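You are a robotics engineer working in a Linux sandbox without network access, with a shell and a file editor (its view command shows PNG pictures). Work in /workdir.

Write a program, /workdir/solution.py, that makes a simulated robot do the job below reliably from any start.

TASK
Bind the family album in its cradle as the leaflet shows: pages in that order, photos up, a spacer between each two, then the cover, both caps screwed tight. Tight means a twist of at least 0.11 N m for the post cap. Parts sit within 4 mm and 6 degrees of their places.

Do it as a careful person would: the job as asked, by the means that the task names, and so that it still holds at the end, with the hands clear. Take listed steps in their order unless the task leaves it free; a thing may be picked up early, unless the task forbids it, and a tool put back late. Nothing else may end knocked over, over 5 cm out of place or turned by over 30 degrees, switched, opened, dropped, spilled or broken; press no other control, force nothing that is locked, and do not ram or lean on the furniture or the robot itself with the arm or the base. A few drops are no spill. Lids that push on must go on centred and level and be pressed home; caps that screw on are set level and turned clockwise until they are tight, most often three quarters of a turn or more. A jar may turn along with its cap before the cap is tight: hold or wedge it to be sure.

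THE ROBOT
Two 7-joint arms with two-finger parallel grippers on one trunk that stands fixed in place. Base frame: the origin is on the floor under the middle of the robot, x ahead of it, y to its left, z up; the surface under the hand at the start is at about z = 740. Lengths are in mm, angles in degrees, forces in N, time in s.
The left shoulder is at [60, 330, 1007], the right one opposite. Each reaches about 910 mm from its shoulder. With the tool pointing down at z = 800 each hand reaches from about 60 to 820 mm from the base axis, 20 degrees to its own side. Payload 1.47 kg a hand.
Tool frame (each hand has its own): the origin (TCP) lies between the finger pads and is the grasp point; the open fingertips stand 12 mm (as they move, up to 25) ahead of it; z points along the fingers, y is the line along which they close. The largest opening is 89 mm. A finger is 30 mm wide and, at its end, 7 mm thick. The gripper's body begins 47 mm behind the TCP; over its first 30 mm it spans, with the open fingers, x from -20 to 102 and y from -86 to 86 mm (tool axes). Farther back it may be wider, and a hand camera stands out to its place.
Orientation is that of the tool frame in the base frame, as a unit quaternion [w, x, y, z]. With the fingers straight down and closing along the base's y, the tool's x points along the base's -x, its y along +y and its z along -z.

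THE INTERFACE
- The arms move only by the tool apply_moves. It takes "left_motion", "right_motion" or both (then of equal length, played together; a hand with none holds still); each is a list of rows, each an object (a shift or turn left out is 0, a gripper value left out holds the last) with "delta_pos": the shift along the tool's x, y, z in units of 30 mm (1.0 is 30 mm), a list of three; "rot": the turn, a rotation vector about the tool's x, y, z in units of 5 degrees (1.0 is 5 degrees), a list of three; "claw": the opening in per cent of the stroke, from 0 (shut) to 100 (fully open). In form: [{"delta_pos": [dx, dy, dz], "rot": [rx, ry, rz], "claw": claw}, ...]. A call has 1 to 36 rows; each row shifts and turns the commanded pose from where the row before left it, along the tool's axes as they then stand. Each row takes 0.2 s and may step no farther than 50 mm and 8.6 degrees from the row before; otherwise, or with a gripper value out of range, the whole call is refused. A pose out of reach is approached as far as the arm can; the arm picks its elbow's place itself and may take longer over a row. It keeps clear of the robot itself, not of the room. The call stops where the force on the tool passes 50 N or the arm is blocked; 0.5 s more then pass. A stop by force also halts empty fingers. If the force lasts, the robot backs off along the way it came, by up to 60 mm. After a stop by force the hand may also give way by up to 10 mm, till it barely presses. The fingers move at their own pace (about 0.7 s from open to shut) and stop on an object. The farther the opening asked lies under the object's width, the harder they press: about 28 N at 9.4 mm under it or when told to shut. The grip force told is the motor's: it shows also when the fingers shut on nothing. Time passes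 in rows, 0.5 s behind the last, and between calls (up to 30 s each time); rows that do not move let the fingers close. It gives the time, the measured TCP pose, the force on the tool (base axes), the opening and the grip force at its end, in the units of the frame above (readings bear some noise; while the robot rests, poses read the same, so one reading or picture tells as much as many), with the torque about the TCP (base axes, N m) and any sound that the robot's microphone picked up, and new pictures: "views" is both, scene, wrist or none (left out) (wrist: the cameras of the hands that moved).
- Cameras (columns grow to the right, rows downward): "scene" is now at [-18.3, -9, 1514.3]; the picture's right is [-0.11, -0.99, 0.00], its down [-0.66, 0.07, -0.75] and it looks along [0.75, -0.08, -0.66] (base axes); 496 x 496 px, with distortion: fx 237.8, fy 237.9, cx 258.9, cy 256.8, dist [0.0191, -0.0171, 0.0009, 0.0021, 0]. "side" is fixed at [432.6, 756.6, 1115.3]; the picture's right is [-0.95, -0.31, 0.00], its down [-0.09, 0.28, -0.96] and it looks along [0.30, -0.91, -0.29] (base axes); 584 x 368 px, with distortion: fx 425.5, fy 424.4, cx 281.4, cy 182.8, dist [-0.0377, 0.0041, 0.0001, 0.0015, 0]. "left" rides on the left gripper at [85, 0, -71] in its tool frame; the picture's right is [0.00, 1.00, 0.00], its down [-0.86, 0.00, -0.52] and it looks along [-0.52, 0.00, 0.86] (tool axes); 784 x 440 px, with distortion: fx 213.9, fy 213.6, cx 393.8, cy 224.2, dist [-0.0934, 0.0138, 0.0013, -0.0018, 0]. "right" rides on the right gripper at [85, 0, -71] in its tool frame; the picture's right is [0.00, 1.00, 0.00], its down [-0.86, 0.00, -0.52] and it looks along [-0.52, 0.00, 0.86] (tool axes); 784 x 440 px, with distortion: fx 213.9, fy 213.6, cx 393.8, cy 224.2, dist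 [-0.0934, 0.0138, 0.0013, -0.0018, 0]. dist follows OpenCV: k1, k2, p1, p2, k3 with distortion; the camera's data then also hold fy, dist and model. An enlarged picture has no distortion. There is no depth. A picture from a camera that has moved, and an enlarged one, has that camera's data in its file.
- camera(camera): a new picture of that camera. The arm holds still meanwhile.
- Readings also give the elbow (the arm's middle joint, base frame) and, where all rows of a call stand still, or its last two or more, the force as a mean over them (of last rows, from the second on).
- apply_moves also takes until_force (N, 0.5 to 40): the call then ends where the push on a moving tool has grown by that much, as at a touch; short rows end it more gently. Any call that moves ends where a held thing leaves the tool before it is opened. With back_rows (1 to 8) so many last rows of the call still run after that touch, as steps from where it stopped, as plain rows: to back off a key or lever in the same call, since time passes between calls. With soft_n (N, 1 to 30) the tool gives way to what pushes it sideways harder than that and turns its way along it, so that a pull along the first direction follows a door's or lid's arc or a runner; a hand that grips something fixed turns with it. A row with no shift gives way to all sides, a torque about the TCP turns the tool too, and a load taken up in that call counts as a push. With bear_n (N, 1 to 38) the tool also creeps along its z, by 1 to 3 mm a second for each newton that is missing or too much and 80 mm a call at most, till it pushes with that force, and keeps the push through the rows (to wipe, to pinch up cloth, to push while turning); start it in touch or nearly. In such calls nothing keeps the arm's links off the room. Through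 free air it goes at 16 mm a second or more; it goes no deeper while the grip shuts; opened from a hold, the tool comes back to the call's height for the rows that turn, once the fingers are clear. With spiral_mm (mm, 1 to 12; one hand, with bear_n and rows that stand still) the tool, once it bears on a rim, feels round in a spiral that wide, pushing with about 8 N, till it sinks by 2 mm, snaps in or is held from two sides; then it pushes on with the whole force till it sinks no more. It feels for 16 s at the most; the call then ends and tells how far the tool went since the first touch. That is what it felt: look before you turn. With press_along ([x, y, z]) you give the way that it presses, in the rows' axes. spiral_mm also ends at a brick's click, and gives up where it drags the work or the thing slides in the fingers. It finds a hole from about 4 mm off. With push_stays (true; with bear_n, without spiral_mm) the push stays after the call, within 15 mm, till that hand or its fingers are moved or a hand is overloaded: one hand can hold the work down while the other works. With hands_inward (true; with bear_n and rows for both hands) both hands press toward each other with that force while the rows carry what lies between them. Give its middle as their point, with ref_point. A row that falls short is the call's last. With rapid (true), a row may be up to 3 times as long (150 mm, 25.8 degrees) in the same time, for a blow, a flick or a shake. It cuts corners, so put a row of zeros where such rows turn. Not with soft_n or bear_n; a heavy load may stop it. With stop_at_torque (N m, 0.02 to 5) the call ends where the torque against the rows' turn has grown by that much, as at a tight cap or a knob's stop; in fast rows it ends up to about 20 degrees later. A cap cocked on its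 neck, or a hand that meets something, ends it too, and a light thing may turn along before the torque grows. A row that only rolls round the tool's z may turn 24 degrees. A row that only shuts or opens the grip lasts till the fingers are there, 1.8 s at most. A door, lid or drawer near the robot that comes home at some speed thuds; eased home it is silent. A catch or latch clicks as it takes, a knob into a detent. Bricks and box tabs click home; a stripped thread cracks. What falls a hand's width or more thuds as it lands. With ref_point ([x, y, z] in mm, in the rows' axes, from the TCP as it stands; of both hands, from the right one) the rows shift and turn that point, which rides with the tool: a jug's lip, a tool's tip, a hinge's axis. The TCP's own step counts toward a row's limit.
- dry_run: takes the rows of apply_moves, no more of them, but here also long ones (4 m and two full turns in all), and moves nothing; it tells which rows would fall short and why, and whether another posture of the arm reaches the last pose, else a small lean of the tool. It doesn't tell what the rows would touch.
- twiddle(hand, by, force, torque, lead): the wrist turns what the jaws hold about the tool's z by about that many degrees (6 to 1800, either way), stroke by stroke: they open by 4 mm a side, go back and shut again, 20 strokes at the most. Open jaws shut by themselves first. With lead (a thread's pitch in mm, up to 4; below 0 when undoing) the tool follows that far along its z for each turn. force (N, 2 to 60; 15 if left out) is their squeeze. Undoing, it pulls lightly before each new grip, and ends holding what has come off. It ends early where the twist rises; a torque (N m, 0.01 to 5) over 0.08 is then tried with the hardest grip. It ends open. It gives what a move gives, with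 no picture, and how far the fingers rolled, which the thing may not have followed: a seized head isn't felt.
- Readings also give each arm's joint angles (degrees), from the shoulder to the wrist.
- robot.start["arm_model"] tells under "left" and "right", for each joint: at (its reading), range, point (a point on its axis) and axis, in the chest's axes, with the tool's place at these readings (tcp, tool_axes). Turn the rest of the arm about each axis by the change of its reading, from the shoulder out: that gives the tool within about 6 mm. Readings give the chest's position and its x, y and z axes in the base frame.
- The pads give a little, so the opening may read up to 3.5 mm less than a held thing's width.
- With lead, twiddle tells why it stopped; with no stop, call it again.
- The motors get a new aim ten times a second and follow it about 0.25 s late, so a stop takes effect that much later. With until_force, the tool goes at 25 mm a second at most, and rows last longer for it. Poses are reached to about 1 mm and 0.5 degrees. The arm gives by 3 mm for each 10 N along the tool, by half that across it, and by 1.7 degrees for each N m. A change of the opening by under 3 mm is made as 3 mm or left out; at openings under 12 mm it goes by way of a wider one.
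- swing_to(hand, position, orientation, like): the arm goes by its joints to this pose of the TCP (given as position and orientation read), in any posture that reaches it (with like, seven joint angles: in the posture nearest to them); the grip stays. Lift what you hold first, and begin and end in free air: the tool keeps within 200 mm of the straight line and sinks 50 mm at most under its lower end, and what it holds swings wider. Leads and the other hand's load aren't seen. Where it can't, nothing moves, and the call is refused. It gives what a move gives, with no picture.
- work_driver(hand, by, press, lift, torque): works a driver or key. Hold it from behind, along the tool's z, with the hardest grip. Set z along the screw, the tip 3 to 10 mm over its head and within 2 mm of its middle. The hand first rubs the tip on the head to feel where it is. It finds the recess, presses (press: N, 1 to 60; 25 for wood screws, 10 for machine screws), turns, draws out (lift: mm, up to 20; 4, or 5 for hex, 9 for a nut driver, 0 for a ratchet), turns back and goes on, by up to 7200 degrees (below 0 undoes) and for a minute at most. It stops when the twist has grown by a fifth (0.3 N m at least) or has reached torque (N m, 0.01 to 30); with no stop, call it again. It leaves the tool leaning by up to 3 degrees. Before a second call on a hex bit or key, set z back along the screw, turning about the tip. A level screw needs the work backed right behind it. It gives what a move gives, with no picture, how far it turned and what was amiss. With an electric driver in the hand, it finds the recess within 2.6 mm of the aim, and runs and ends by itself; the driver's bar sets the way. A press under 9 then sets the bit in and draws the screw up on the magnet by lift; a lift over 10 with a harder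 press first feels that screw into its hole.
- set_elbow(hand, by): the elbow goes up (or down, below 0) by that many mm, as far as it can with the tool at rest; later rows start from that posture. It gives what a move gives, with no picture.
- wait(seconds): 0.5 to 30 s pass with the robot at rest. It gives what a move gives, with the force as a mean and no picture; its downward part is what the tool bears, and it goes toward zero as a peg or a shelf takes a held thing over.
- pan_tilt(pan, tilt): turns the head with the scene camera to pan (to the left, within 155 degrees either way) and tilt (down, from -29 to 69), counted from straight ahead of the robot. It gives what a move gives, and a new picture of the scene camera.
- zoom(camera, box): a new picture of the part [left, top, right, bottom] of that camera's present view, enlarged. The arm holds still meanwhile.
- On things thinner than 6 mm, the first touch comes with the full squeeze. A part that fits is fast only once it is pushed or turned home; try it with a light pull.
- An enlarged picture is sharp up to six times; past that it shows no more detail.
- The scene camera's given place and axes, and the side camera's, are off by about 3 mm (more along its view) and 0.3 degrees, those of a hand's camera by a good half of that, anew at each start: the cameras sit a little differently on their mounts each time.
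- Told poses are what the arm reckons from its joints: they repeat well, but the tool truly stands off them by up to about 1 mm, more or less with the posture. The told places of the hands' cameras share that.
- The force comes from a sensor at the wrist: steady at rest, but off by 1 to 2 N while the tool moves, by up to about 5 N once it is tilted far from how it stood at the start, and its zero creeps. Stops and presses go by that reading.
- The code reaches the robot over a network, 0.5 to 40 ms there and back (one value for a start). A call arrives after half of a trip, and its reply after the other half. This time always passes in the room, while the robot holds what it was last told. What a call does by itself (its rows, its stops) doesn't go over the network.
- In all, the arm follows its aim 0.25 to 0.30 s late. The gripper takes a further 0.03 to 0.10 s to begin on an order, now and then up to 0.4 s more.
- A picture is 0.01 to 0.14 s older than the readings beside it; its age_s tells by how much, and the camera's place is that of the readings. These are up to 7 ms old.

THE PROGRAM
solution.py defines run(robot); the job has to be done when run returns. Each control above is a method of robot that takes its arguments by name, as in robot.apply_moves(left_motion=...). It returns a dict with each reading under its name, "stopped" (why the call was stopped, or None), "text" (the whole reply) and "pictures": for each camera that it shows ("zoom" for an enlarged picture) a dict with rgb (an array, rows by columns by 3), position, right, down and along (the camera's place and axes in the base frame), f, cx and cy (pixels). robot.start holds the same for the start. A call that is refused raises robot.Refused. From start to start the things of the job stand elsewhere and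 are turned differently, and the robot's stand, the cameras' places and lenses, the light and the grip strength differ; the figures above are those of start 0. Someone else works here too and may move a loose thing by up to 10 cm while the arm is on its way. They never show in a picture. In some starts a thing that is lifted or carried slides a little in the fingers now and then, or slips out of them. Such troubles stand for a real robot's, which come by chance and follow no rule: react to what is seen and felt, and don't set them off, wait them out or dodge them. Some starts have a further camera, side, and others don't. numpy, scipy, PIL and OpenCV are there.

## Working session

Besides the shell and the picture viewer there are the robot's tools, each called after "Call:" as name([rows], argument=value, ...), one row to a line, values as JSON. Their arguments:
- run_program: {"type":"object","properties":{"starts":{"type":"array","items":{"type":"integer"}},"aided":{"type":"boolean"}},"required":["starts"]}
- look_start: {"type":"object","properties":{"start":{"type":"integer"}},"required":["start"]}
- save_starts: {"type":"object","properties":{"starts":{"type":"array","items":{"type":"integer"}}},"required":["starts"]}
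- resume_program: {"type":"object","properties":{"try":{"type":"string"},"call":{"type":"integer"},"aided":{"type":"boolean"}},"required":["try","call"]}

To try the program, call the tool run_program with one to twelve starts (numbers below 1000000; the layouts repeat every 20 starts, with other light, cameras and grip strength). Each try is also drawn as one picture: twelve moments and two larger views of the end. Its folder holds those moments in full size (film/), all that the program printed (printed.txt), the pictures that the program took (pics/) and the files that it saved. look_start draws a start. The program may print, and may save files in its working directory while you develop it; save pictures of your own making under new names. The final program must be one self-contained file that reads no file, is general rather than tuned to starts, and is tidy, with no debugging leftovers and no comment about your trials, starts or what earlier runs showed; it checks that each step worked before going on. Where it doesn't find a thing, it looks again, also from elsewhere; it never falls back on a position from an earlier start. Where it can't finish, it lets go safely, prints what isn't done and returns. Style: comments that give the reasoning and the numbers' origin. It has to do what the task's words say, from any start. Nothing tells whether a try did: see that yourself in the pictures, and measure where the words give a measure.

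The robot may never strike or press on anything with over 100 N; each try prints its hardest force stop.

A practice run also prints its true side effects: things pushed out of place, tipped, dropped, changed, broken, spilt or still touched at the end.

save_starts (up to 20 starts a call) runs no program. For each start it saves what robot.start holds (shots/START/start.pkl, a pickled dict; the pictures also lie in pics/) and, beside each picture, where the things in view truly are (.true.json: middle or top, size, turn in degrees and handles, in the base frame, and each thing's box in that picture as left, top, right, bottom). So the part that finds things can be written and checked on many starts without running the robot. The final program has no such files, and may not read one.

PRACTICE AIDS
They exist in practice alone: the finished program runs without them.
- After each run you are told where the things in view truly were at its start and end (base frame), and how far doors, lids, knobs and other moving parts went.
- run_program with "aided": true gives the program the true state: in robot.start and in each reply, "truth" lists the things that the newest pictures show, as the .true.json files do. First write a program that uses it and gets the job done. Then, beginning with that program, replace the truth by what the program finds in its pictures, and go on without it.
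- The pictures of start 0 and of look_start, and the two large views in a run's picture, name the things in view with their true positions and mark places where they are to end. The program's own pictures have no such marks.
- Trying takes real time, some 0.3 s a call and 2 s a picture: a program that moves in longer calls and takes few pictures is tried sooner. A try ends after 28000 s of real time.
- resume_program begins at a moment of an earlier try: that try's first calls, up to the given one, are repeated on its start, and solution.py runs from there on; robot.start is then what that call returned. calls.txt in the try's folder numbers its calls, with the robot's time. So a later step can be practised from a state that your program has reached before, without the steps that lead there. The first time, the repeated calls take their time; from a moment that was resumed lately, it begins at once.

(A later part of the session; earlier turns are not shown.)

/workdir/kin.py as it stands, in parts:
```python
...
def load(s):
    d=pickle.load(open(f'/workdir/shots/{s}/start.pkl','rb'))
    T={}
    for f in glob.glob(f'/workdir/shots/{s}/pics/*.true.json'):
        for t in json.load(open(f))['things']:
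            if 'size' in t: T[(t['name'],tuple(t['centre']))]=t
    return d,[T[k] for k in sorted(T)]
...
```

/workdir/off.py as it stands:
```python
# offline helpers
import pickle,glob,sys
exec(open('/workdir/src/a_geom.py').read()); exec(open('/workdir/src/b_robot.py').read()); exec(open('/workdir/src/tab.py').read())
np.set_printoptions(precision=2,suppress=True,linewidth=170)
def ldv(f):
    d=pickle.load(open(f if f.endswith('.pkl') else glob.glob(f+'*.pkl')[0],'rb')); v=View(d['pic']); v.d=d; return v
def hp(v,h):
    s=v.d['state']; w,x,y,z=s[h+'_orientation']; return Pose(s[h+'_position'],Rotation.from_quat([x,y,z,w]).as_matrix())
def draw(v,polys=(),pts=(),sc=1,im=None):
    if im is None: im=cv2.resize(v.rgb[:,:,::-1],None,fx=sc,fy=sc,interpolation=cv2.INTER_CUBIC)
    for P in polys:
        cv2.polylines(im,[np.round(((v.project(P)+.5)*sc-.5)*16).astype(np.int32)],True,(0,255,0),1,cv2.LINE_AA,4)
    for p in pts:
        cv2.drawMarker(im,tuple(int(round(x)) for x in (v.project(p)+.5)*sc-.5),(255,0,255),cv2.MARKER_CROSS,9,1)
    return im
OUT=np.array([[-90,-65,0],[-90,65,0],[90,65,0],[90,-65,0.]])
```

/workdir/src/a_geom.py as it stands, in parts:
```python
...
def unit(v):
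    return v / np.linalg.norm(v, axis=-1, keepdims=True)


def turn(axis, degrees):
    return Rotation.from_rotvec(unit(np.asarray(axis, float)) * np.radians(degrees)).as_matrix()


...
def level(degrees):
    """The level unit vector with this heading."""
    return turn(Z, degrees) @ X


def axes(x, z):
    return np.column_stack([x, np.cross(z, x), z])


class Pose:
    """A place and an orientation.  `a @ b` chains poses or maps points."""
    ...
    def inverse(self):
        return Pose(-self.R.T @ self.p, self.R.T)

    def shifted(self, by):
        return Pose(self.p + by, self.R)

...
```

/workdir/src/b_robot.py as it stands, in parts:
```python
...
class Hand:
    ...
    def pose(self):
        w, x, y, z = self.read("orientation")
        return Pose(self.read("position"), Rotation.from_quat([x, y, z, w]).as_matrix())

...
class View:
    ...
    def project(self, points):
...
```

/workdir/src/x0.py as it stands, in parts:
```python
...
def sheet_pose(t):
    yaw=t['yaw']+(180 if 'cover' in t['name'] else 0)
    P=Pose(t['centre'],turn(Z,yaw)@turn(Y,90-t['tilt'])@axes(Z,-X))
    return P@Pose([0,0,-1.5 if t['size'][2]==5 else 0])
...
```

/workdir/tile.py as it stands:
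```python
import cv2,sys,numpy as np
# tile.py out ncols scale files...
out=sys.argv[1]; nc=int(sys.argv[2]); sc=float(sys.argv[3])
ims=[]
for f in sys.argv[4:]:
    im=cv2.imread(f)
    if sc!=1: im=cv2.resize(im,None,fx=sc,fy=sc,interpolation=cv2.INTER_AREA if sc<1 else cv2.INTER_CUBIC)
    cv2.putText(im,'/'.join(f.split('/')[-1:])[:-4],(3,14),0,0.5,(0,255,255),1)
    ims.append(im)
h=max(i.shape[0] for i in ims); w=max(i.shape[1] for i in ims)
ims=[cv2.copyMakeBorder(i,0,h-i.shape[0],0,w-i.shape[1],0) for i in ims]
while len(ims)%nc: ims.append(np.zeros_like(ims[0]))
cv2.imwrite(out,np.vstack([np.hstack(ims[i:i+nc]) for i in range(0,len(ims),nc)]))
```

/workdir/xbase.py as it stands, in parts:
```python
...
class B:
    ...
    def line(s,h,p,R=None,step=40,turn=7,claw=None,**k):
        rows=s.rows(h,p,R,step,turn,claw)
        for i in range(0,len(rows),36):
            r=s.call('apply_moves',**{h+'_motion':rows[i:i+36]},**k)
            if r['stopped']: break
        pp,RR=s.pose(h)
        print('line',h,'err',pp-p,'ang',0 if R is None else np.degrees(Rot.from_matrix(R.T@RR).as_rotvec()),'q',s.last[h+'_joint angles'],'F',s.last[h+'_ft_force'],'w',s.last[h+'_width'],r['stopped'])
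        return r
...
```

Call:
run_program(starts=[20,33,28,24,25,32,36], aided=true)

```text
start 20: the program ran to its end; ended at 40 s after 33 calls; force stops 0; side effects: none; picture: runs/013_start20/film.png
truly, at the start (base frame, mm): album page middle [642.0, -302.0, 840.0], turned -7.0 degrees; spacer strip middle [722.0, 285.0, 756.0], turned -90.0 degrees; album page middle [725.0, -312.0, 840.0], turned -7.0 degrees; spacer strip middle [722.0, 230.0, 756.0], turned -90.0 degrees; album page middle [600.0, -298.0, 840.0], turned -7.0 degrees; spacer strip middle [722.0, 175.0, 756.0], turned -90.0 degrees; album page middle [685.0, -307.0, 840.0], turned -7.0 degrees; album cover middle [761.0, -316.0, 840.0], turned 173.0 degrees; post cap middle [621.0, 265.0, 750.0], turned 124.0 degrees; post cap middle [632.0, 195.0, 750.0], turned 90.0 degrees; album back middle [710.0, -30.0, 800.0], turned -90.0 degrees; binding cradle middle [710.0, -30.0, 765.0], turned -90.0 degrees; page rack middle [678.0, -306.0, 758.0], turned -97.0 degrees; binding tray middle [700.0, 230.0, 747.0], turned -90.0 degrees
truly, at the end (base frame, mm): album page middle [642.0, -302.0, 840.0], turned -7.0 degrees; spacer strip middle [722.0, 285.0, 756.0], turned -90.0 degrees; album page middle [725.0, -312.0, 840.0], turned -7.0 degrees; spacer strip middle [722.0, 230.0, 756.0], turned -90.0 degrees; album page middle [600.0, -298.0, 840.0], turned -7.0 degrees; spacer strip middle [722.0, 175.0, 756.0], turned -90.0 degrees; album page middle [685.0, -307.0, 840.0], turned -7.0 degrees; album cover middle [761.0, -316.0, 840.0], turned 173.0 degrees; post cap middle [621.0, 265.0, 750.0], turned 124.0 degrees; post cap middle [632.0, 195.0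, 750.0], turned 90.0 degrees; album back middle [710.0, -30.0, 800.0], turned -90.0 degrees; binding cradle middle [710.0, -30.0, 765.0], turned -90.0 degrees; binding tray middle [700.0, 230.0, 747.0], turned -90.0 degrees; album leaflet middle [1003.0, -5.0, 873.0], turned -107.0 degrees; page rack middle [678.0, -306.0, 758.0], turned -97.0 degrees
layout 0 0.1

start 33: the program ran to its end; ended at 42 s after 33 calls; force stops 0; side effects: none; picture: runs/013_start33/film.png
truly, at the start (base frame, mm): album page middle [627.0, -202.0, 840.0], turned 3.0 degrees; spacer strip middle [784.0, 367.0, 756.0], turned -114.0 degrees; album page middle [711.0, -198.0, 840.0], turned 3.0 degrees; spacer strip middle [762.0, 316.0, 756.0], turned -114.0 degrees; album page middle [585.0, -204.0, 840.0], turned 3.0 degrees; spacer strip middle [740.0, 266.0, 756.0], turned -114.0 degrees; album page middle [670.0, -200.0, 840.0], turned 3.0 degrees; album cover middle [746.0, -196.0, 840.0], turned -178.0 degrees; post cap middle [693.0, 385.0, 750.0], turned 66.0 degrees; post cap middle [665.0, 321.0, 750.0], turned 66.0 degrees
truly, at the end (base frame, mm): album page middle [627.0, -202.0, 840.0], turned 3.0 degrees; spacer strip middle [784.0, 367.0, 756.0], turned -114.0 degrees; album page middle [711.0, -198.0, 840.0], turned 3.0 degrees; spacer strip middle [762.0, 316.0, 756.0], turned -114.0 degrees; album page middle [585.0, -204.0, 840.0], turned 3.0 degrees; spacer strip middle [740.0, 266.0, 756.0], turned -114.0 degrees; album page middle [670.0, -200.0, 840.0], turned 3.0 degrees; album cover middle [746.0, -196.0, 840.0], turned -178.0 degrees; post cap middle [693.0, 385.0, 750.0], turned 66.0 degrees; post cap middle [665.0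, 321.0, 750.0], turned 66.0 degrees; album back middle [710.0, 70.0, 800.0], turned -90.0 degrees; binding cradle middle [710.0, 70.0, 765.0], turned -90.0 degrees; binding tray middle [742.0, 325.0, 747.0], turned -114.0 degrees; page rack middle [663.0, -200.0, 758.0], turned -87.0 degrees; album leaflet middle [1033.0, 109.0, 873.0], turned -104.0 degrees
layout 13 0.0

start 28: the program ran to its end; ended at 42 s after 33 calls; force stops 0; side effects: none; picture: runs/013_start28/film.png
truly, at the start (base frame, mm): album page middle [579.0, -292.0, 840.0], turned 25.0 degrees; spacer strip middle [710.0, 329.0, 756.0], turned -99.0 degrees; album page middle [656.0, -257.0, 840.0], turned 25.0 degrees; spacer strip middle [701.0, 275.0, 756.0], turned -99.0 degrees; album page middle [541.0, -310.0, 840.0], turned 25.0 degrees; spacer strip middle [692.0, 220.0, 756.0], turned -99.0 degrees; album page middle [619.0, -274.0, 840.0], turned 25.0 degrees; album cover middle [688.0, -242.0, 840.0], turned -156.0 degrees; post cap middle [618.0, 323.0, 750.0], turned 81.0 degrees; post cap middle [607.0, 254.0, 750.0], turned 81.0 degrees; page rack middle [612.0, -277.0, 758.0], turned -65.0 degrees; album back middle [660.0, 20.0, 800.0], turned -90.0 degrees; binding cradle middle [660.0, 20.0, 765.0], turned -90.0 degrees; binding tray middle [679.0, 278.0, 747.0], turned -99.0 degrees
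truly, at the end (base frame, mm): album page middle [579.0, -292.0, 840.0], turned 25.0 degrees; spacer strip middle [710.0, 329.0, 756.0], turned -99.0 degrees; album page middle [656.0, -257.0, 840.0], turned 25.0 degrees; spacer strip middle [701.0, 275.0, 756.0], turned -99.0 degrees; album page middle [541.0, -310.0, 840.0], turned 25.0 degrees; spacer strip middle [692.0, 220.0, 756.0], turned -99.0 degrees; album page middle [619.0, -274.0, 840.0], turned 25.0 degrees; album cover middle [688.0, -242.0, 840.0], turned -156.0 degrees; post cap middle [618.0, 323.0, 750.0], turned 81.0 degrees; post cap middle [607.0, 254.0, 750.0], turned 81.0 degrees; album back middle [660.0, 20.0, 800.0], turned -90.0 degrees; binding cradle middle [660.0, 20.0, 765.0], turned -90.0 degrees; binding tray middle [679.0, 278.0, 747.0], turned -99.0 degrees; album leaflet middle [951.0, 89.0, 873.0], turned -101.0 degrees; page rack middle [612.0, -277.0, 758.0], turned -65.0 degrees
layout 8 0.0

start 24: the program ran to its end; ended at 41 s after 33 calls; force stops 0; side effects: none; picture: runs/013_start24/film.png
truly, at the start (base frame, mm): album page middle [603.0, -221.0, 840.0], turned 8.0 degrees; spacer strip middle [699.0, 377.0, 756.0], turned -99.0 degrees; album page middle [686.0, -210.0, 840.0], turned 8.0 degrees; spacer strip middle [691.0, 323.0, 756.0], turned -99.0 degrees; album page middle [562.0, -227.0, 840.0], turned 8.0 degrees; spacer strip middle [682.0, 269.0, 756.0], turned -99.0 degrees; album page middle [646.0, -216.0, 840.0], turned 8.0 degrees; album cover middle [722.0, -205.0, 840.0], turned -173.0 degrees; post cap middle [607.0, 372.0, 750.0], turned 81.0 degrees; post cap middle [581.0, 314.0, 750.0], turned 28.0 degrees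; page rack middle [639.0, -216.0, 758.0], turned -82.0 degrees; album back middle [660.0, 70.0, 800.0], turned -90.0 degrees
truly, at the end (base frame, mm): album page middle [603.0, -221.0, 840.0], turned 8.0 degrees; spacer strip middle [699.0, 377.0, 756.0], turned -99.0 degrees; album page middle [686.0, -210.0, 840.0], turned 8.0 degrees; spacer strip middle [691.0, 323.0, 756.0], turned -99.0 degrees; album page middle [562.0, -227.0, 840.0], turned 8.0 degrees; spacer strip middle [682.0, 269.0, 756.0], turned -99.0 degrees; album page middle [646.0, -216.0, 840.0], turned 8.0 degrees; album cover middle [722.0, -205.0, 840.0], turned -173.0 degrees; post cap middle [607.0, 372.0, 750.0], turned 81.0 degrees; post cap middle [581.0, 314.0, 750.0], turned 28.0 degrees; album back middle [660.0, 70.0, 800.0], turned -90.0 degrees; binding cradle middle [660.0, 70.0, 765.0], turned -90.0 degrees; binding tray middle [669.0, 326.0, 747.0], turned -99.0 degrees; album leaflet middle [982.0, 115.0, 873.0], turned -108.0 degrees; page rack middle [639.0, -216.0, 758.0], turned -82.0 degrees
layout 4 0.5

start 25: the program ran to its end; ended at 39 s after 33 calls; force stops 0; side effects: none; picture: runs/013_start25/film.png
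truly, at the start (base frame, mm): album page middle [546.0, -373.0, 840.0], turned 1.0 degrees; spacer strip middle [602.0, 232.0, 756.0], turned -93.0 degrees; album page middle [630.0, -371.0, 840.0], turned 1.0 degrees; spacer strip middle [599.0, 177.0, 756.0], turned -93.0 degrees; album page middle [504.0, -374.0, 840.0], turned 1.0 degrees; spacer strip middle [597.0, 123.0, 756.0], turned -93.0 degrees; album page middle [589.0, -372.0, 840.0], turned 1.0 degrees; album cover middle [665.0, -370.0, 840.0], turned -179.0 degrees; post cap middle [498.0, 205.0, 750.0], turned 91.0 degrees; post cap middle [505.0, 135.0, 750.0], turned -169.0 degrees; album back middle [610.0, -80.0, 800.0], turned -90.0 degrees; binding cradle middle [610.0, -80.0, 765.0], turned -90.0 degrees; binding tray middle [577.0, 178.0, 747.0], turned -93.0 degrees; page rack middle [582.0, -372.0, 758.0], turned -89.0 degrees
truly, at the end (base frame, mm): album page middle [546.0, -373.0, 840.0], turned 1.0 degrees; spacer strip middle [602.0, 232.0, 756.0], turned -93.0 degrees; album page middle [630.0, -371.0, 840.0], turned 1.0 degrees; spacer strip middle [599.0, 177.0, 756.0], turned -93.0 degrees; album page middle [504.0, -374.0, 840.0], turned 1.0 degrees; spacer strip middle [597.0, 123.0, 756.0], turned -93.0 degrees; album page middle [589.0, -372.0, 840.0], turned 1.0 degrees; album cover middle [665.0, -370.0, 840.0], turned -179.0 degrees; post cap middle [498.0, 205.0, 750.0], turned 91.0 degrees; post cap middle [505.0, 135.0, 750.0], turned -169.0 degrees; album back middle [610.0, -80.0, 800.0], turned -90.0 degrees; binding cradle middle [610.0, -80.0, 765.0], turned -90.0 degrees; binding tray middle [577.0, 178.0, 747.0], turned -93.0 degrees; album leaflet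 middle [907.0, -56.0, 873.0], turned -91.0 degrees; page rack middle [582.0, -372.0, 758.0], turned -89.0 degrees
layout 5 0.2

start 32: the program ran to its end; ended at 38 s after 33 calls; force stops 0; side effects: none; picture: runs/013_start32/film.png
truly, at the start (base frame, mm): album page middle [510.0, -208.0, 840.0], turned -20.0 degrees; spacer strip middle [571.0, 371.0, 756.0], turned -106.0 degrees; album page middle [589.0, -237.0, 840.0], turned -20.0 degrees; spacer strip middle [556.0, 318.0, 756.0], turned -106.0 degrees; album page middle [471.0, -193.0, 840.0], turned -20.0 degrees; spacer strip middle [541.0, 265.0, 756.0], turned -106.0 degrees; album page middle [551.0, -223.0, 840.0], turned -20.0 degrees; album cover middle [622.0, -249.0, 840.0], turned 159.0 degrees; post cap middle [461.0, 358.0, 750.0], turned 148.0 degrees; post cap middle [460.0, 308.0, 750.0], turned 74.0 degrees; album back middle [560.0, 70.0, 800.0], turned -90.0 degrees; binding cradle middle [560.0, 70.0, 765.0], turned -90.0 degrees; page rack middle [544.0, -220.0, 758.0], turned -110.0 degrees; binding tray middle [535.0, 324.0, 747.0], turned -106.0 degrees
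truly, at the end (base frame, mm): album page middle [510.0, -208.0, 840.0], turned -20.0 degrees; spacer strip middle [571.0, 371.0, 756.0], turned -106.0 degrees; album page middle [589.0, -237.0, 840.0], turned -20.0 degrees; spacer strip middle [556.0, 318.0, 756.0], turned -106.0 degrees; album page middle [471.0, -193.0, 840.0], turned -20.0 degrees; spacer strip middle [541.0, 265.0, 756.0], turned -106.0 degrees; album page middle [551.0, -223.0, 840.0], turned -20.0 degrees; album cover middle [622.0, -249.0, 840.0], turned 159.0 degrees; post cap middle [461.0, 358.0, 750.0], turned 148.0 degrees; post cap middle [460.0, 308.0, 750.0], turned 74.0 degrees; album back middle [560.0, 70.0, 800.0], turned -90.0 degrees; binding cradle middle [560.0, 70.0, 765.0], turned -90.0 degrees; binding tray middle [535.0, 324.0, 747.0], turned -106.0 degrees; album leaflet middle [881.0, 109.0, 873.0], turned -99.0 degrees; page rack middle [544.0, -220.0, 758.0], turned -110.0 degrees
layout 12 0.0

start 36: the program ran to its end; ended at 38 s after 33 calls; force stops 0; side effects: none; picture: runs/013_start36/film.png
truly, at the start (base frame, mm): album page middle [475.0, -338.0, 840.0], turned 22.0 degrees; spacer strip middle [577.0, 278.0, 756.0], turned -103.0 degrees; album page middle [553.0, -306.0, 840.0], turned 22.0 degrees; spacer strip middle [565.0, 225.0, 756.0], turned -103.0 degrees; album page middle [436.0, -354.0, 840.0], turned 22.0 degrees; spacer strip middle [552.0, 171.0, 756.0], turned -103.0 degrees; album page middle [515.0, -321.0, 840.0], turned 22.0 degrees; album cover middle [586.0, -292.0, 840.0], turned -158.0 degrees; post cap middle [485.0, 279.0, 750.0], turned 77.0 degrees; post cap middle [459.0, 227.0, 750.0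], turned 143.0 degrees; album back middle [560.0, -30.0, 800.0], turned -90.0 degrees; binding cradle middle [560.0, -30.0, 765.0], turned -90.0 degrees; binding tray middle [543.0, 230.0, 747.0], turned -103.0 degrees; page rack middle [508.0, -324.0, 758.0], turned -68.0 degrees; album leaflet middle [855.0, 57.0, 873.0], turned -107.0 degrees
truly, at the end (base frame, mm): album page middle [475.0, -338.0, 840.0], turned 22.0 degrees; spacer strip middle [577.0, 278.0, 756.0], turned -103.0 degrees; album page middle [553.0, -306.0, 840.0], turned 22.0 degrees; spacer strip middle [565.0, 225.0, 756.0], turned -103.0 degrees; album page middle [436.0, -354.0, 840.0], turned 22.0 degrees; spacer strip middle [552.0, 171.0, 756.0], turned -103.0 degrees; album page middle [515.0, -321.0, 840.0], turned 22.0 degrees; album cover middle [586.0, -292.0, 840.0], turned -158.0 degrees; post cap middle [485.0, 279.0, 750.0], turned 77.0 degrees; post cap middle [459.0, 227.0, 750.0], turned 143.0 degrees; album back middle [560.0, -30.0, 800.0], turned -90.0 degrees; binding cradle middle [560.0, -30.0, 765.0], turned -90.0 degrees; binding tray middle [543.0, 230.0, 747.0], turned -103.0 degrees; album leaflet middle [855.0, 57.0, 873.0], turned -107.0 degrees; page rack middle [508.0, -324.0, 758.0], turned -68.0 degrees
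layout 16 0.0
```

```bash
cd /workdir; mv runs/012_start22 runs/013_start22; python tile.py v/a.png 4 0.8 runs/013_*/001*.jpg;  python tile.py v/b.png 3 0.62 runs/013_start33/0{05,06,07,09,10,11,12,13,14}*.jpg
```

```text
(no output)
```

View /workdir/v/a.png

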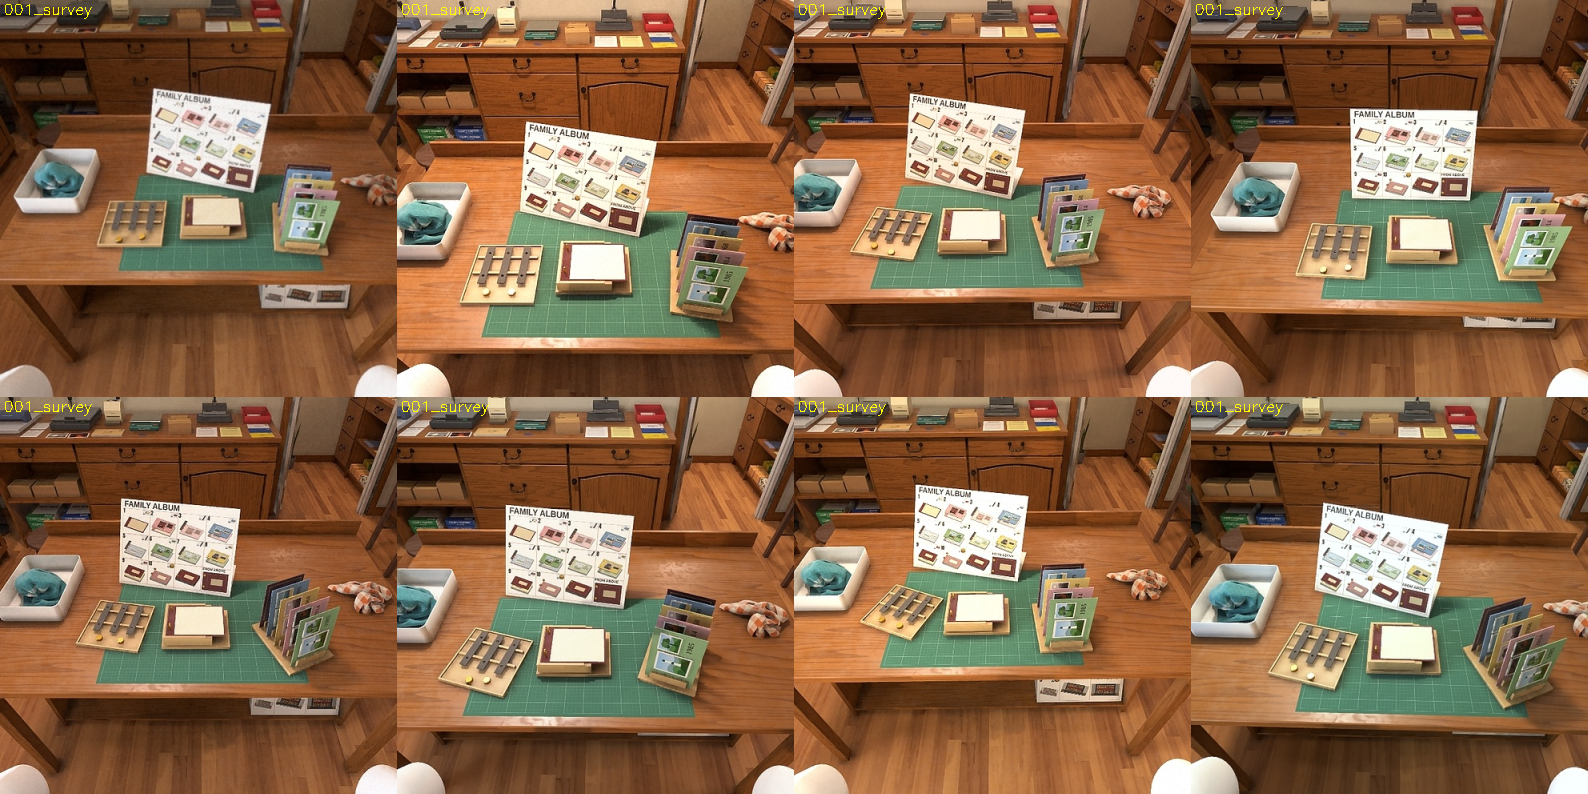

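View /workdir/v/b.png

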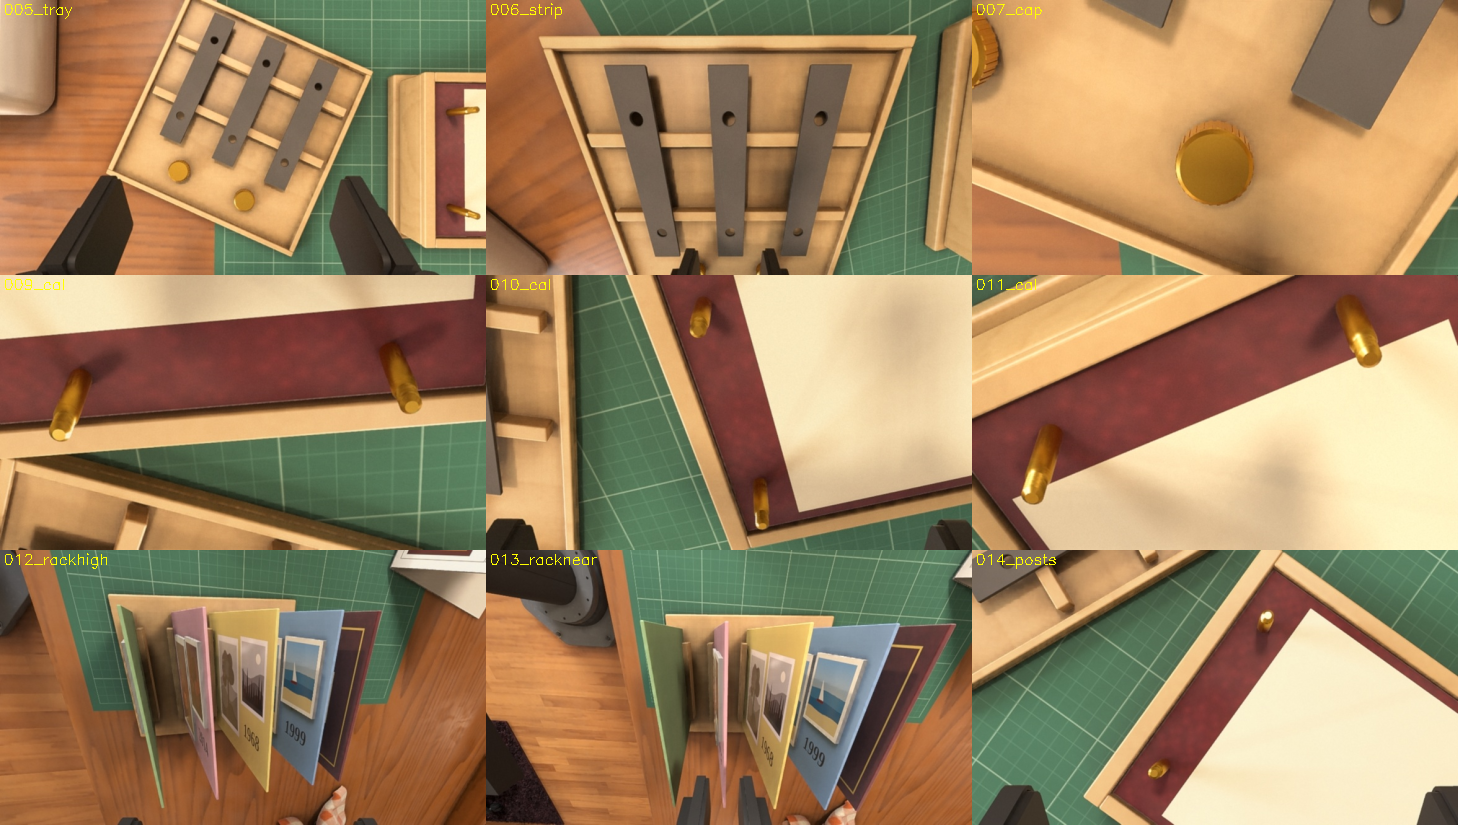

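```bash
cd /workdir; cat >> off.py <<'E'
def rectify(v,frame,ra,rb,res,grid=0):
    A,B=np.meshgrid(np.arange(ra[0],ra[1],res),np.arange(rb[1],rb[0],-res))
    uv=v.project(frame@np.stack([A,B,0*A],-1)).astype(np.float32)
    im=cv2.remap(v.rgb[:,:,::-1].copy(),uv[...,0],uv[...,1],cv2.INTER_CUBIC)
    if grid:
        ov=im.copy()
        for x in range(int(np.ceil(ra[0]/grid))*grid,int(ra[1]),grid):
            c=int(round((x-ra[0])/res)); cv2.line(ov,(c,0),(c,im.shape[0]),(255,255,0),1)
            for q in(im,ov): cv2.putText(q,str(x),(c+1,10),0,0.33,(0,255,255),1)
        for x in range(int(np.ceil(rb[0]/grid))*grid,int(rb[1]),grid):
            c=int(round((rb[1]-x)/res)); cv2.line(ov,(0,c),(im.shape[1],c),(255,255,0),1)
            for q in(im,ov): cv2.putText(q,str(x),(1,c-1),0,0.33,(0,255,255),1)
        im=cv2.addWeighted(im,0.7,ov,0.3,0)
    return im
def tru(run,name):
    T=pickle.load(open(run+'/T.pkl','rb')); return sorted([t for t in T if t['name']==name],key=lambda t:t['centre'])
def hcat(ims):
    h=max(i.shape[0] for i in ims); return np.hstack([cv2.copyMakeBorder(i,0,h-i.shape[0],0,2,0) for i in ims])
def vcat(ims):
    w=max(i.shape[1] for i in ims); return np.vstack([cv2.copyMakeBorder(i,0,2,0,w-i.shape[1],0) for i in ims])
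E
python - <<'E'
from off import *
r='runs/013_start22'
v=ldv(r+'/005'); a=rectify(v,Pose([522,280,756]),(-130,90),(-110,110),0.45,10)
v=ldv(r+'/004'); b=rectify(ldv(r+'/001'),Pose([510,20,788]),(-110,110),(-110,110),0.45,10)
v=ldv('runs/013_start33/011'); p=np.array([670,148,815.]); d=v.pose.p-p; d[2]=0; d=unit(d)
ims=[]
for f,q in(('011',[670,148,815.]),('009',[750,148,815.])):
    v=ldv('runs/013_start33/'+f); p=np.array(q); d=v.pose.p-p; print(d); d[2]=0; d=unit(d)
    ims.append(rectify(v,Pose(p,axes(np.cross(d,Z),Z)),(-10,10),(-22,8),0.06,2))
cv2.imwrite('v/a.png',vcat([hcat([a,b]),hcat(ims+[cv2.imread(r+'/002_leaflet.jpg')])]))
E
```

```text
[ 76.9  77.3 141.5]
[-47.6 -84.4 141.6]
```

View /workdir/v/a.png

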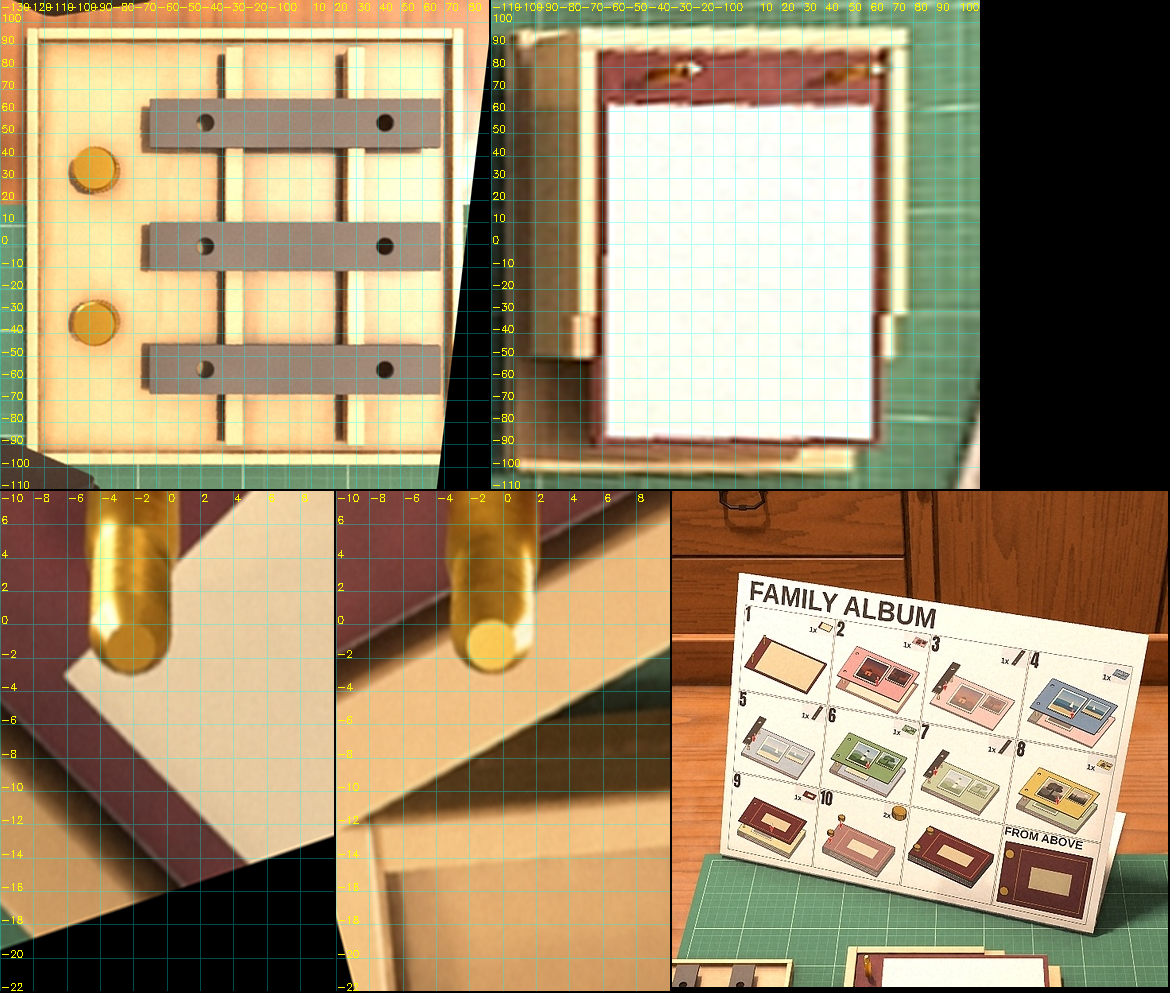

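```bash
cd /workdir; cat > src/c_see.py <<'E'


# ---------------------------------------------------------------- outlines in pictures

class Outline:
    """Points on the rim of a flat face (z = 0), their outward directions, and the
    thickness of what lies under the face."""

    def __init__(self, *parts, thickness=0.0):
        self.rim, self.out = (np.vstack(column) for column in zip(*parts))
        self.thickness = thickness

    def silhouette(self, view, pose):
        """Where a wall faces the camera, its foot stands out instead of the rim."""
        eye = pose.inverse() @ view.pose.p
        facing = ((eye - self.rim) * self.out).sum(1) > 0
        return self.rim - self.thickness * np.outer(facing == (eye[2] > 0), Z)


def edge(start, end, count):
    """A straight rim with the inside on its left."""
    start, end = np.array([*start, 0.0]), np.array([*end, 0.0])
    share = (np.arange(count)[:, None] + 0.5) / count
    return start + share * (end - start), np.tile(np.cross(unit(end - start), Z), (count, 1))


def box(x, y, counts):
    corners = [(-x, -y), (x, -y), (x, y), (-x, y), (-x, -y)]
    return [edge(corners[i], corners[i + 1], counts[i % 2]) for i in range(4)]


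def ring(x, y, radius, count):
    """A round rim; a radius below zero makes it a hole's."""
    out = np.array([level(a) for a in np.arange(count) * 360 / count])
    return np.array([x, y, 0]) + radius * out, out


def tones(rgb):
    """Brightness and two colour ratios, as logarithms: contrasts then hold in any light."""
    r, g, b = np.moveaxis(np.log(rgb.astype(np.float32) + 16), -1, 0)
    return np.dstack([(r + g + b) / 3, r - g, g - b])


def scan(view, outline, pose, reach, step, turns=(0,), tint=None, plane=np.eye(3), count=1, apart=20):
    """Try an outline at all shifts and turns within a plane.  Gives the best (score, pose)
    pairs; the score, 0 to 1, is the contrast across the rim where the inside has the tint."""
    scale = view.f[0] / np.linalg.norm(pose.p - view.pose.p)
    image = cv2.GaussianBlur(tones(view.rgb), (0, 0), max(0.6, 0.3 * step * scale))
    likeness = np.ones(image.shape[:2]) if tint is None else tint(image)
    image = np.dstack([image, likeness]).astype(np.float32)
    lens = np.array([[view.f[0], 0, view.centre[0]], [0, view.f[1], view.centre[1]], [0, 0, 1]])
    half = np.ceil(np.ones(2) * reach / step).astype(int)
    first = -step * plane[:, :2] @ half

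    def seen(point):
        """The picture at this point of the outline, for every shift."""
        grid = np.column_stack([step * plane[:, :2], point + first - view.pose.p])
        return cv2.warpPerspective(image, lens @ view.pose.R.T @ grid, tuple(2 * half + 1),
                                   flags=cv2.INTER_LINEAR | cv2.WARP_INVERSE_MAP,
                                   borderMode=cv2.BORDER_REPLICATE)

    scores = np.zeros((len(turns), *(2 * half[::-1] + 1)), np.float32)
    for score, angle in zip(scores, turns):
        turned = pose.turned(plane[:, 2], angle)
        rim, across = outline.silhouette(view, turned), outline.out * max(step, 1.5 / scale)
        for inner, outer in zip(turned @ (rim - across), turned @ (rim + across)):
            inside = seen(inner)
            contrast = cv2.transform((inside - seen(outer)) ** 2, np.array([[1.0, 1, 1, 0]]))
            score += inside[..., 3] * contrast / (contrast + 0.04) / len(rim)
    best, found = scores.max(0), []
    rows, columns = np.indices(best.shape)
    for _ in range(count):
        row, column = np.unravel_index(np.argmax(best), best.shape)
        turned = pose.turned(plane[:, 2], turns[np.argmax(scores[:, row, column])])
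        found.append((float(best[row, column]),
                      turned.shifted(first + step * plane[:, :2] @ [column, row])))
        best[np.hypot(rows - row, columns - column) * step < apart] = 0
    return found


def refine(view, outline, pose, slack, band):
    """Pull an outline onto the edges that lie within `band` mm of it.  `slack` tells how
    far it may go along and about its own axes (mm, degrees; 0 fixes).  Gives the pose
    and the share of the rim that has an edge."""
    image = cv2.GaussianBlur(tones(view.rgb), (0, 0), 0.8)
    scale = view.f[0] / np.linalg.norm(pose.p - view.pose.p)
    slack, amount = np.array(slack, float), np.zeros(6)

    def placed(amount):
        x = amount * slack
        return pose @ Pose(x[:3], Rotation.from_rotvec(x[3:], degrees=True).as_matrix())

    for window in np.geomspace(max(band * scale, 2), 1.5, 8):
        now = placed(amount)
        rim = outline.silhouette(view, now)
        pixels = view.project(now @ rim)
        along = unit(view.project(now @ (rim + 0.1 * np.cross(Z, outline.out))) - pixels)
        normal = along[:, ::-1] * [1, -1]
        offsets = np.arange(-2 * window - 1, 2 * window + 1, 0.25)
        line = (pixels[:, None] + offsets[:, None] * normal[:, None]).astype(np.float32)
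        profile = cv2.remap(image, line, None, cv2.INTER_CUBIC, borderMode=cv2.BORDER_REPLICATE)
        slope = np.linalg.norm(profile[:, 4:] - profile[:, :-4], axis=2)
        offsets = offsets[2:-2]
        peak = (slope >= np.roll(slope, 1, 1)) & (slope >= np.roll(slope, -1, 1))
        peak[:, [0, -1]] = False
        # Faint edges count little, and so do far ones.
        merit = peak * slope / (slope + 0.03) * np.exp(-0.5 * (offsets / window) ** 2)
        miss, weight = offsets[merit.argmax(1)], merit.max(1) ** 2
        moves = np.column_stack([
            ((view.project(placed(amount + 1e-3 * e) @ rim) - pixels) * normal).sum(1) / 1e-3
            for e in np.eye(6)])
        amount += np.linalg.solve(moves.T @ (weight[:, None] * moves) + np.eye(6),
                                  moves.T @ (weight * miss) - amount)
    return placed(amount), float((merit.max(1) > 0.3).mean())
E
sed -i "s#exec(open('/workdir/src/tab.py').read())#exec(open('/workdir/src/c_see.py').read()); exec(open('/workdir/src/x0.py').read()); exec(open('/workdir/src/tab.py').read())#" off.py
python - <<'E'
from off import *
np.set_printoptions(precision=2,suppress=True,linewidth=200)
def col(v,P):
    t=cv2.GaussianBlur(tones(v.rgb),(0,0),1); q=np.round(v.project(np.reshape(P,(-1,3)))).astype(int)
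    q=q[(q>=0).all(1)&(q[:,0]<t.shape[1])&(q[:,1]<t.shape[0])]
    return np.median(t[q[:,1],q[:,0]],0)
R={}
for r in sorted(glob.glob('runs/013_*')):
    sh=[sheet_pose(t) for t in tru(r,'album page')+tru(r,'album cover')]
    v=ldv(r+'/003')
    for n,s in zip('green pink yellow blue cover'.split(),sh): R.setdefault(n,[]).append(col(v,s@[[84,y,1] for y in range(-50,51,10)]))
    v=ldv(r+'/012')
    for n,s in zip('green pink yellow blue cover'.split(),sh): R.setdefault('edge '+n,[]).append(col(v,s@[[90,y,0] for y in range(-50,51,10)]))
    for nm,f in(('head','/004'),('hand','/005')):
        v=ldv(r+f)
        for t in tru(r,'post cap'): R.setdefault(nm+' cap',[]).append(col(v,np.array(t['centre'])+[0,0,6]))
        for t in tru(r,'spacer strip'): R.setdefault(nm+' strip',[]).append(col(v,np.array(t['centre'])+[0,0,2])); R.setdefault(nm+' tray',[]).append(col(v,np.array(t['centre'])+[-10,27,-11]))
    v=ldv(r+'/001'); C=np.array(tru(r,'album back')[0]['centre'])
    R.setdefault('paper',[]).append(col(v,C+[0,0,-12])); R.setdefault('spine',[]).append(col(v,C+[0,78,-12])); R.setdefault('mat',[]).append(col(v,C+[-150,0,-60]));R.setdefault('wood',[]).append(col(v,C+[-100,420,-60]))
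for k,a in R.items(): a=np.array(a); print(k.ljust(12),a.min(0),np.median(a,0),a.max(0))
E
```

```text
green        [ 4.66 -0.16  0.23] [ 4.94 -0.13  0.33] [ 5.13 -0.11  0.36]
pink         [ 4.79  0.26 -0.04] [4.93 0.3  0.01] [5.11 0.32 0.07]
yellow       [4.79 0.12 0.43] [4.95 0.22 0.5 ] [5.13 0.29 0.54]
blue         [ 4.67 -0.15 -0.16] [ 4.84 -0.12 -0.09] [ 5.06 -0.08 -0.03]
cover        [ 3.8   0.19 -0.06] [ 4.11  0.37 -0.03] [4.24 0.43 0.25]
edge green   [ 4.47 -0.12  0.25] [ 4.83 -0.06  0.33] [5.19 0.25 0.37]
edge pink    [ 4.35  0.19 -0.02] [5.13 0.26 0.04] [5.38 0.31 0.35]
edge yellow  [ 4.46 -0.03 -0.02] [5.07 0.13 0.44] [5.33 0.29 0.54]
edge blue    [ 3.9  -0.14 -0.14] [ 4.99 -0.09 -0.08] [ 5.24  0.22 -0.02]
edge cover   [ 4.02 -0.35 -0.03] [4.55 0.37 0.03] [4.83 0.51 0.45]
head cap     [ 4.89 -0.02 -0.  ] [5.33 0.11 0.56] [5.6  0.32 1.01]
head strip   [4.67 0.06 0.05] [4.81 0.11 0.09] [4.97 0.18 0.15]
head tray    [4.84 0.09 0.08] [5.18 0.21 0.31] [5.43 0.26 0.36]
hand cap     [4.55 0.29 0.92] [4.85 0.31 0.97] [4.96 0.35 1.03]
hand strip   [4.59 0.1  0.06] [4.8  0.12 0.12] [5.03 0.15 0.16]
hand tray    [4.86 0.09 0.25] [5.06 0.24 0.32] [5.45 0.28 0.37]
paper        [ 5.44 -0.02  0.03] [5.55 0.01 0.09] [5.59 0.07 0.14]
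spine        [4.56 0.42 0.03] [4.68 0.49 0.07] [4.78 0.59 0.11]
mat          [ 4.73 -0.4   0.18] [ 4.84 -0.35  0.2 ] [ 4.91 -0.28  0.25]
wood         [4.77 0.35 0.43] [4.95 0.43 0.47] [5.03 0.48 0.53]
```

```bash
cd /workdir; python - <<'E'
from off import *
from scipy.optimize import least_squares
ims=[]
for r in sorted(glob.glob('runs/013_*')):
    v=ldv(r+'/002'); t=tones(v.rgb)
    m=((t[...,0]>5.15)&(np.hypot(t[...,1]-0.02,t[...,2]-0.07)<0.13)).astype(np.uint8)
    cs,_=cv2.findContours(m,cv2.RETR_EXTERNAL,cv2.CHAIN_APPROX_NONE); c=max(cs,key=cv2.contourArea)[:,0]
    q=np.array([c[np.argmax(c@d)] for d in([-1,1],[1,1],[1,-1],[-1,-1])],float)
    def P(x):
        R=turn(Z,x[2])@turn(Y,x[3])@axes(-Y,-X)
        return Pose([x[0],x[1],742],R)@np.array([[-x[4]/2,0,0],[x[4]/2,0,0],[x[4]/2,x[5],0],[-x[4]/2,x[5],0]])
    s=least_squares(lambda x:(v.project(P(x))-q).ravel(),[900,0,0,15,350,280]); print(s.x,np.abs(s.fun).max())
    x=s.x; ims.append(rectify(v,Pose([x[0],x[1],742],turn(Z,x[2])@turn(Y,x[3])@axes(-Y,-X)),(-200,200),(-10,300),0.7,20))
cv2.imwrite('v/a.png',hcat(ims[:2]))
E
```

```text
[932.36  13.29 -15.57  27.65 417.25 296.85] 2.218477291234308
[701.51  76.27 -16.21  29.89 418.45 298.42] 0.34643947791232677
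[897.31 148.26 -19.15  26.2  417.65 295.94] 2.228482882792605
[817.76 -60.62  -0.51  29.75 420.53 301.85] 0.407857520591449
[854.95 109.94 -10.64  30.04 417.84 298.78] 0.41575548059262246
[792.24 128.83  -9.3   30.06 424.35 302.25] 0.24655562759664917
[947.85 126.39 -13.92  29.4  420.83 299.63] 0.12374745388257224
[772.41  77.1  -18.2   24.48 413.11 304.73] 1.2393273416937518
```

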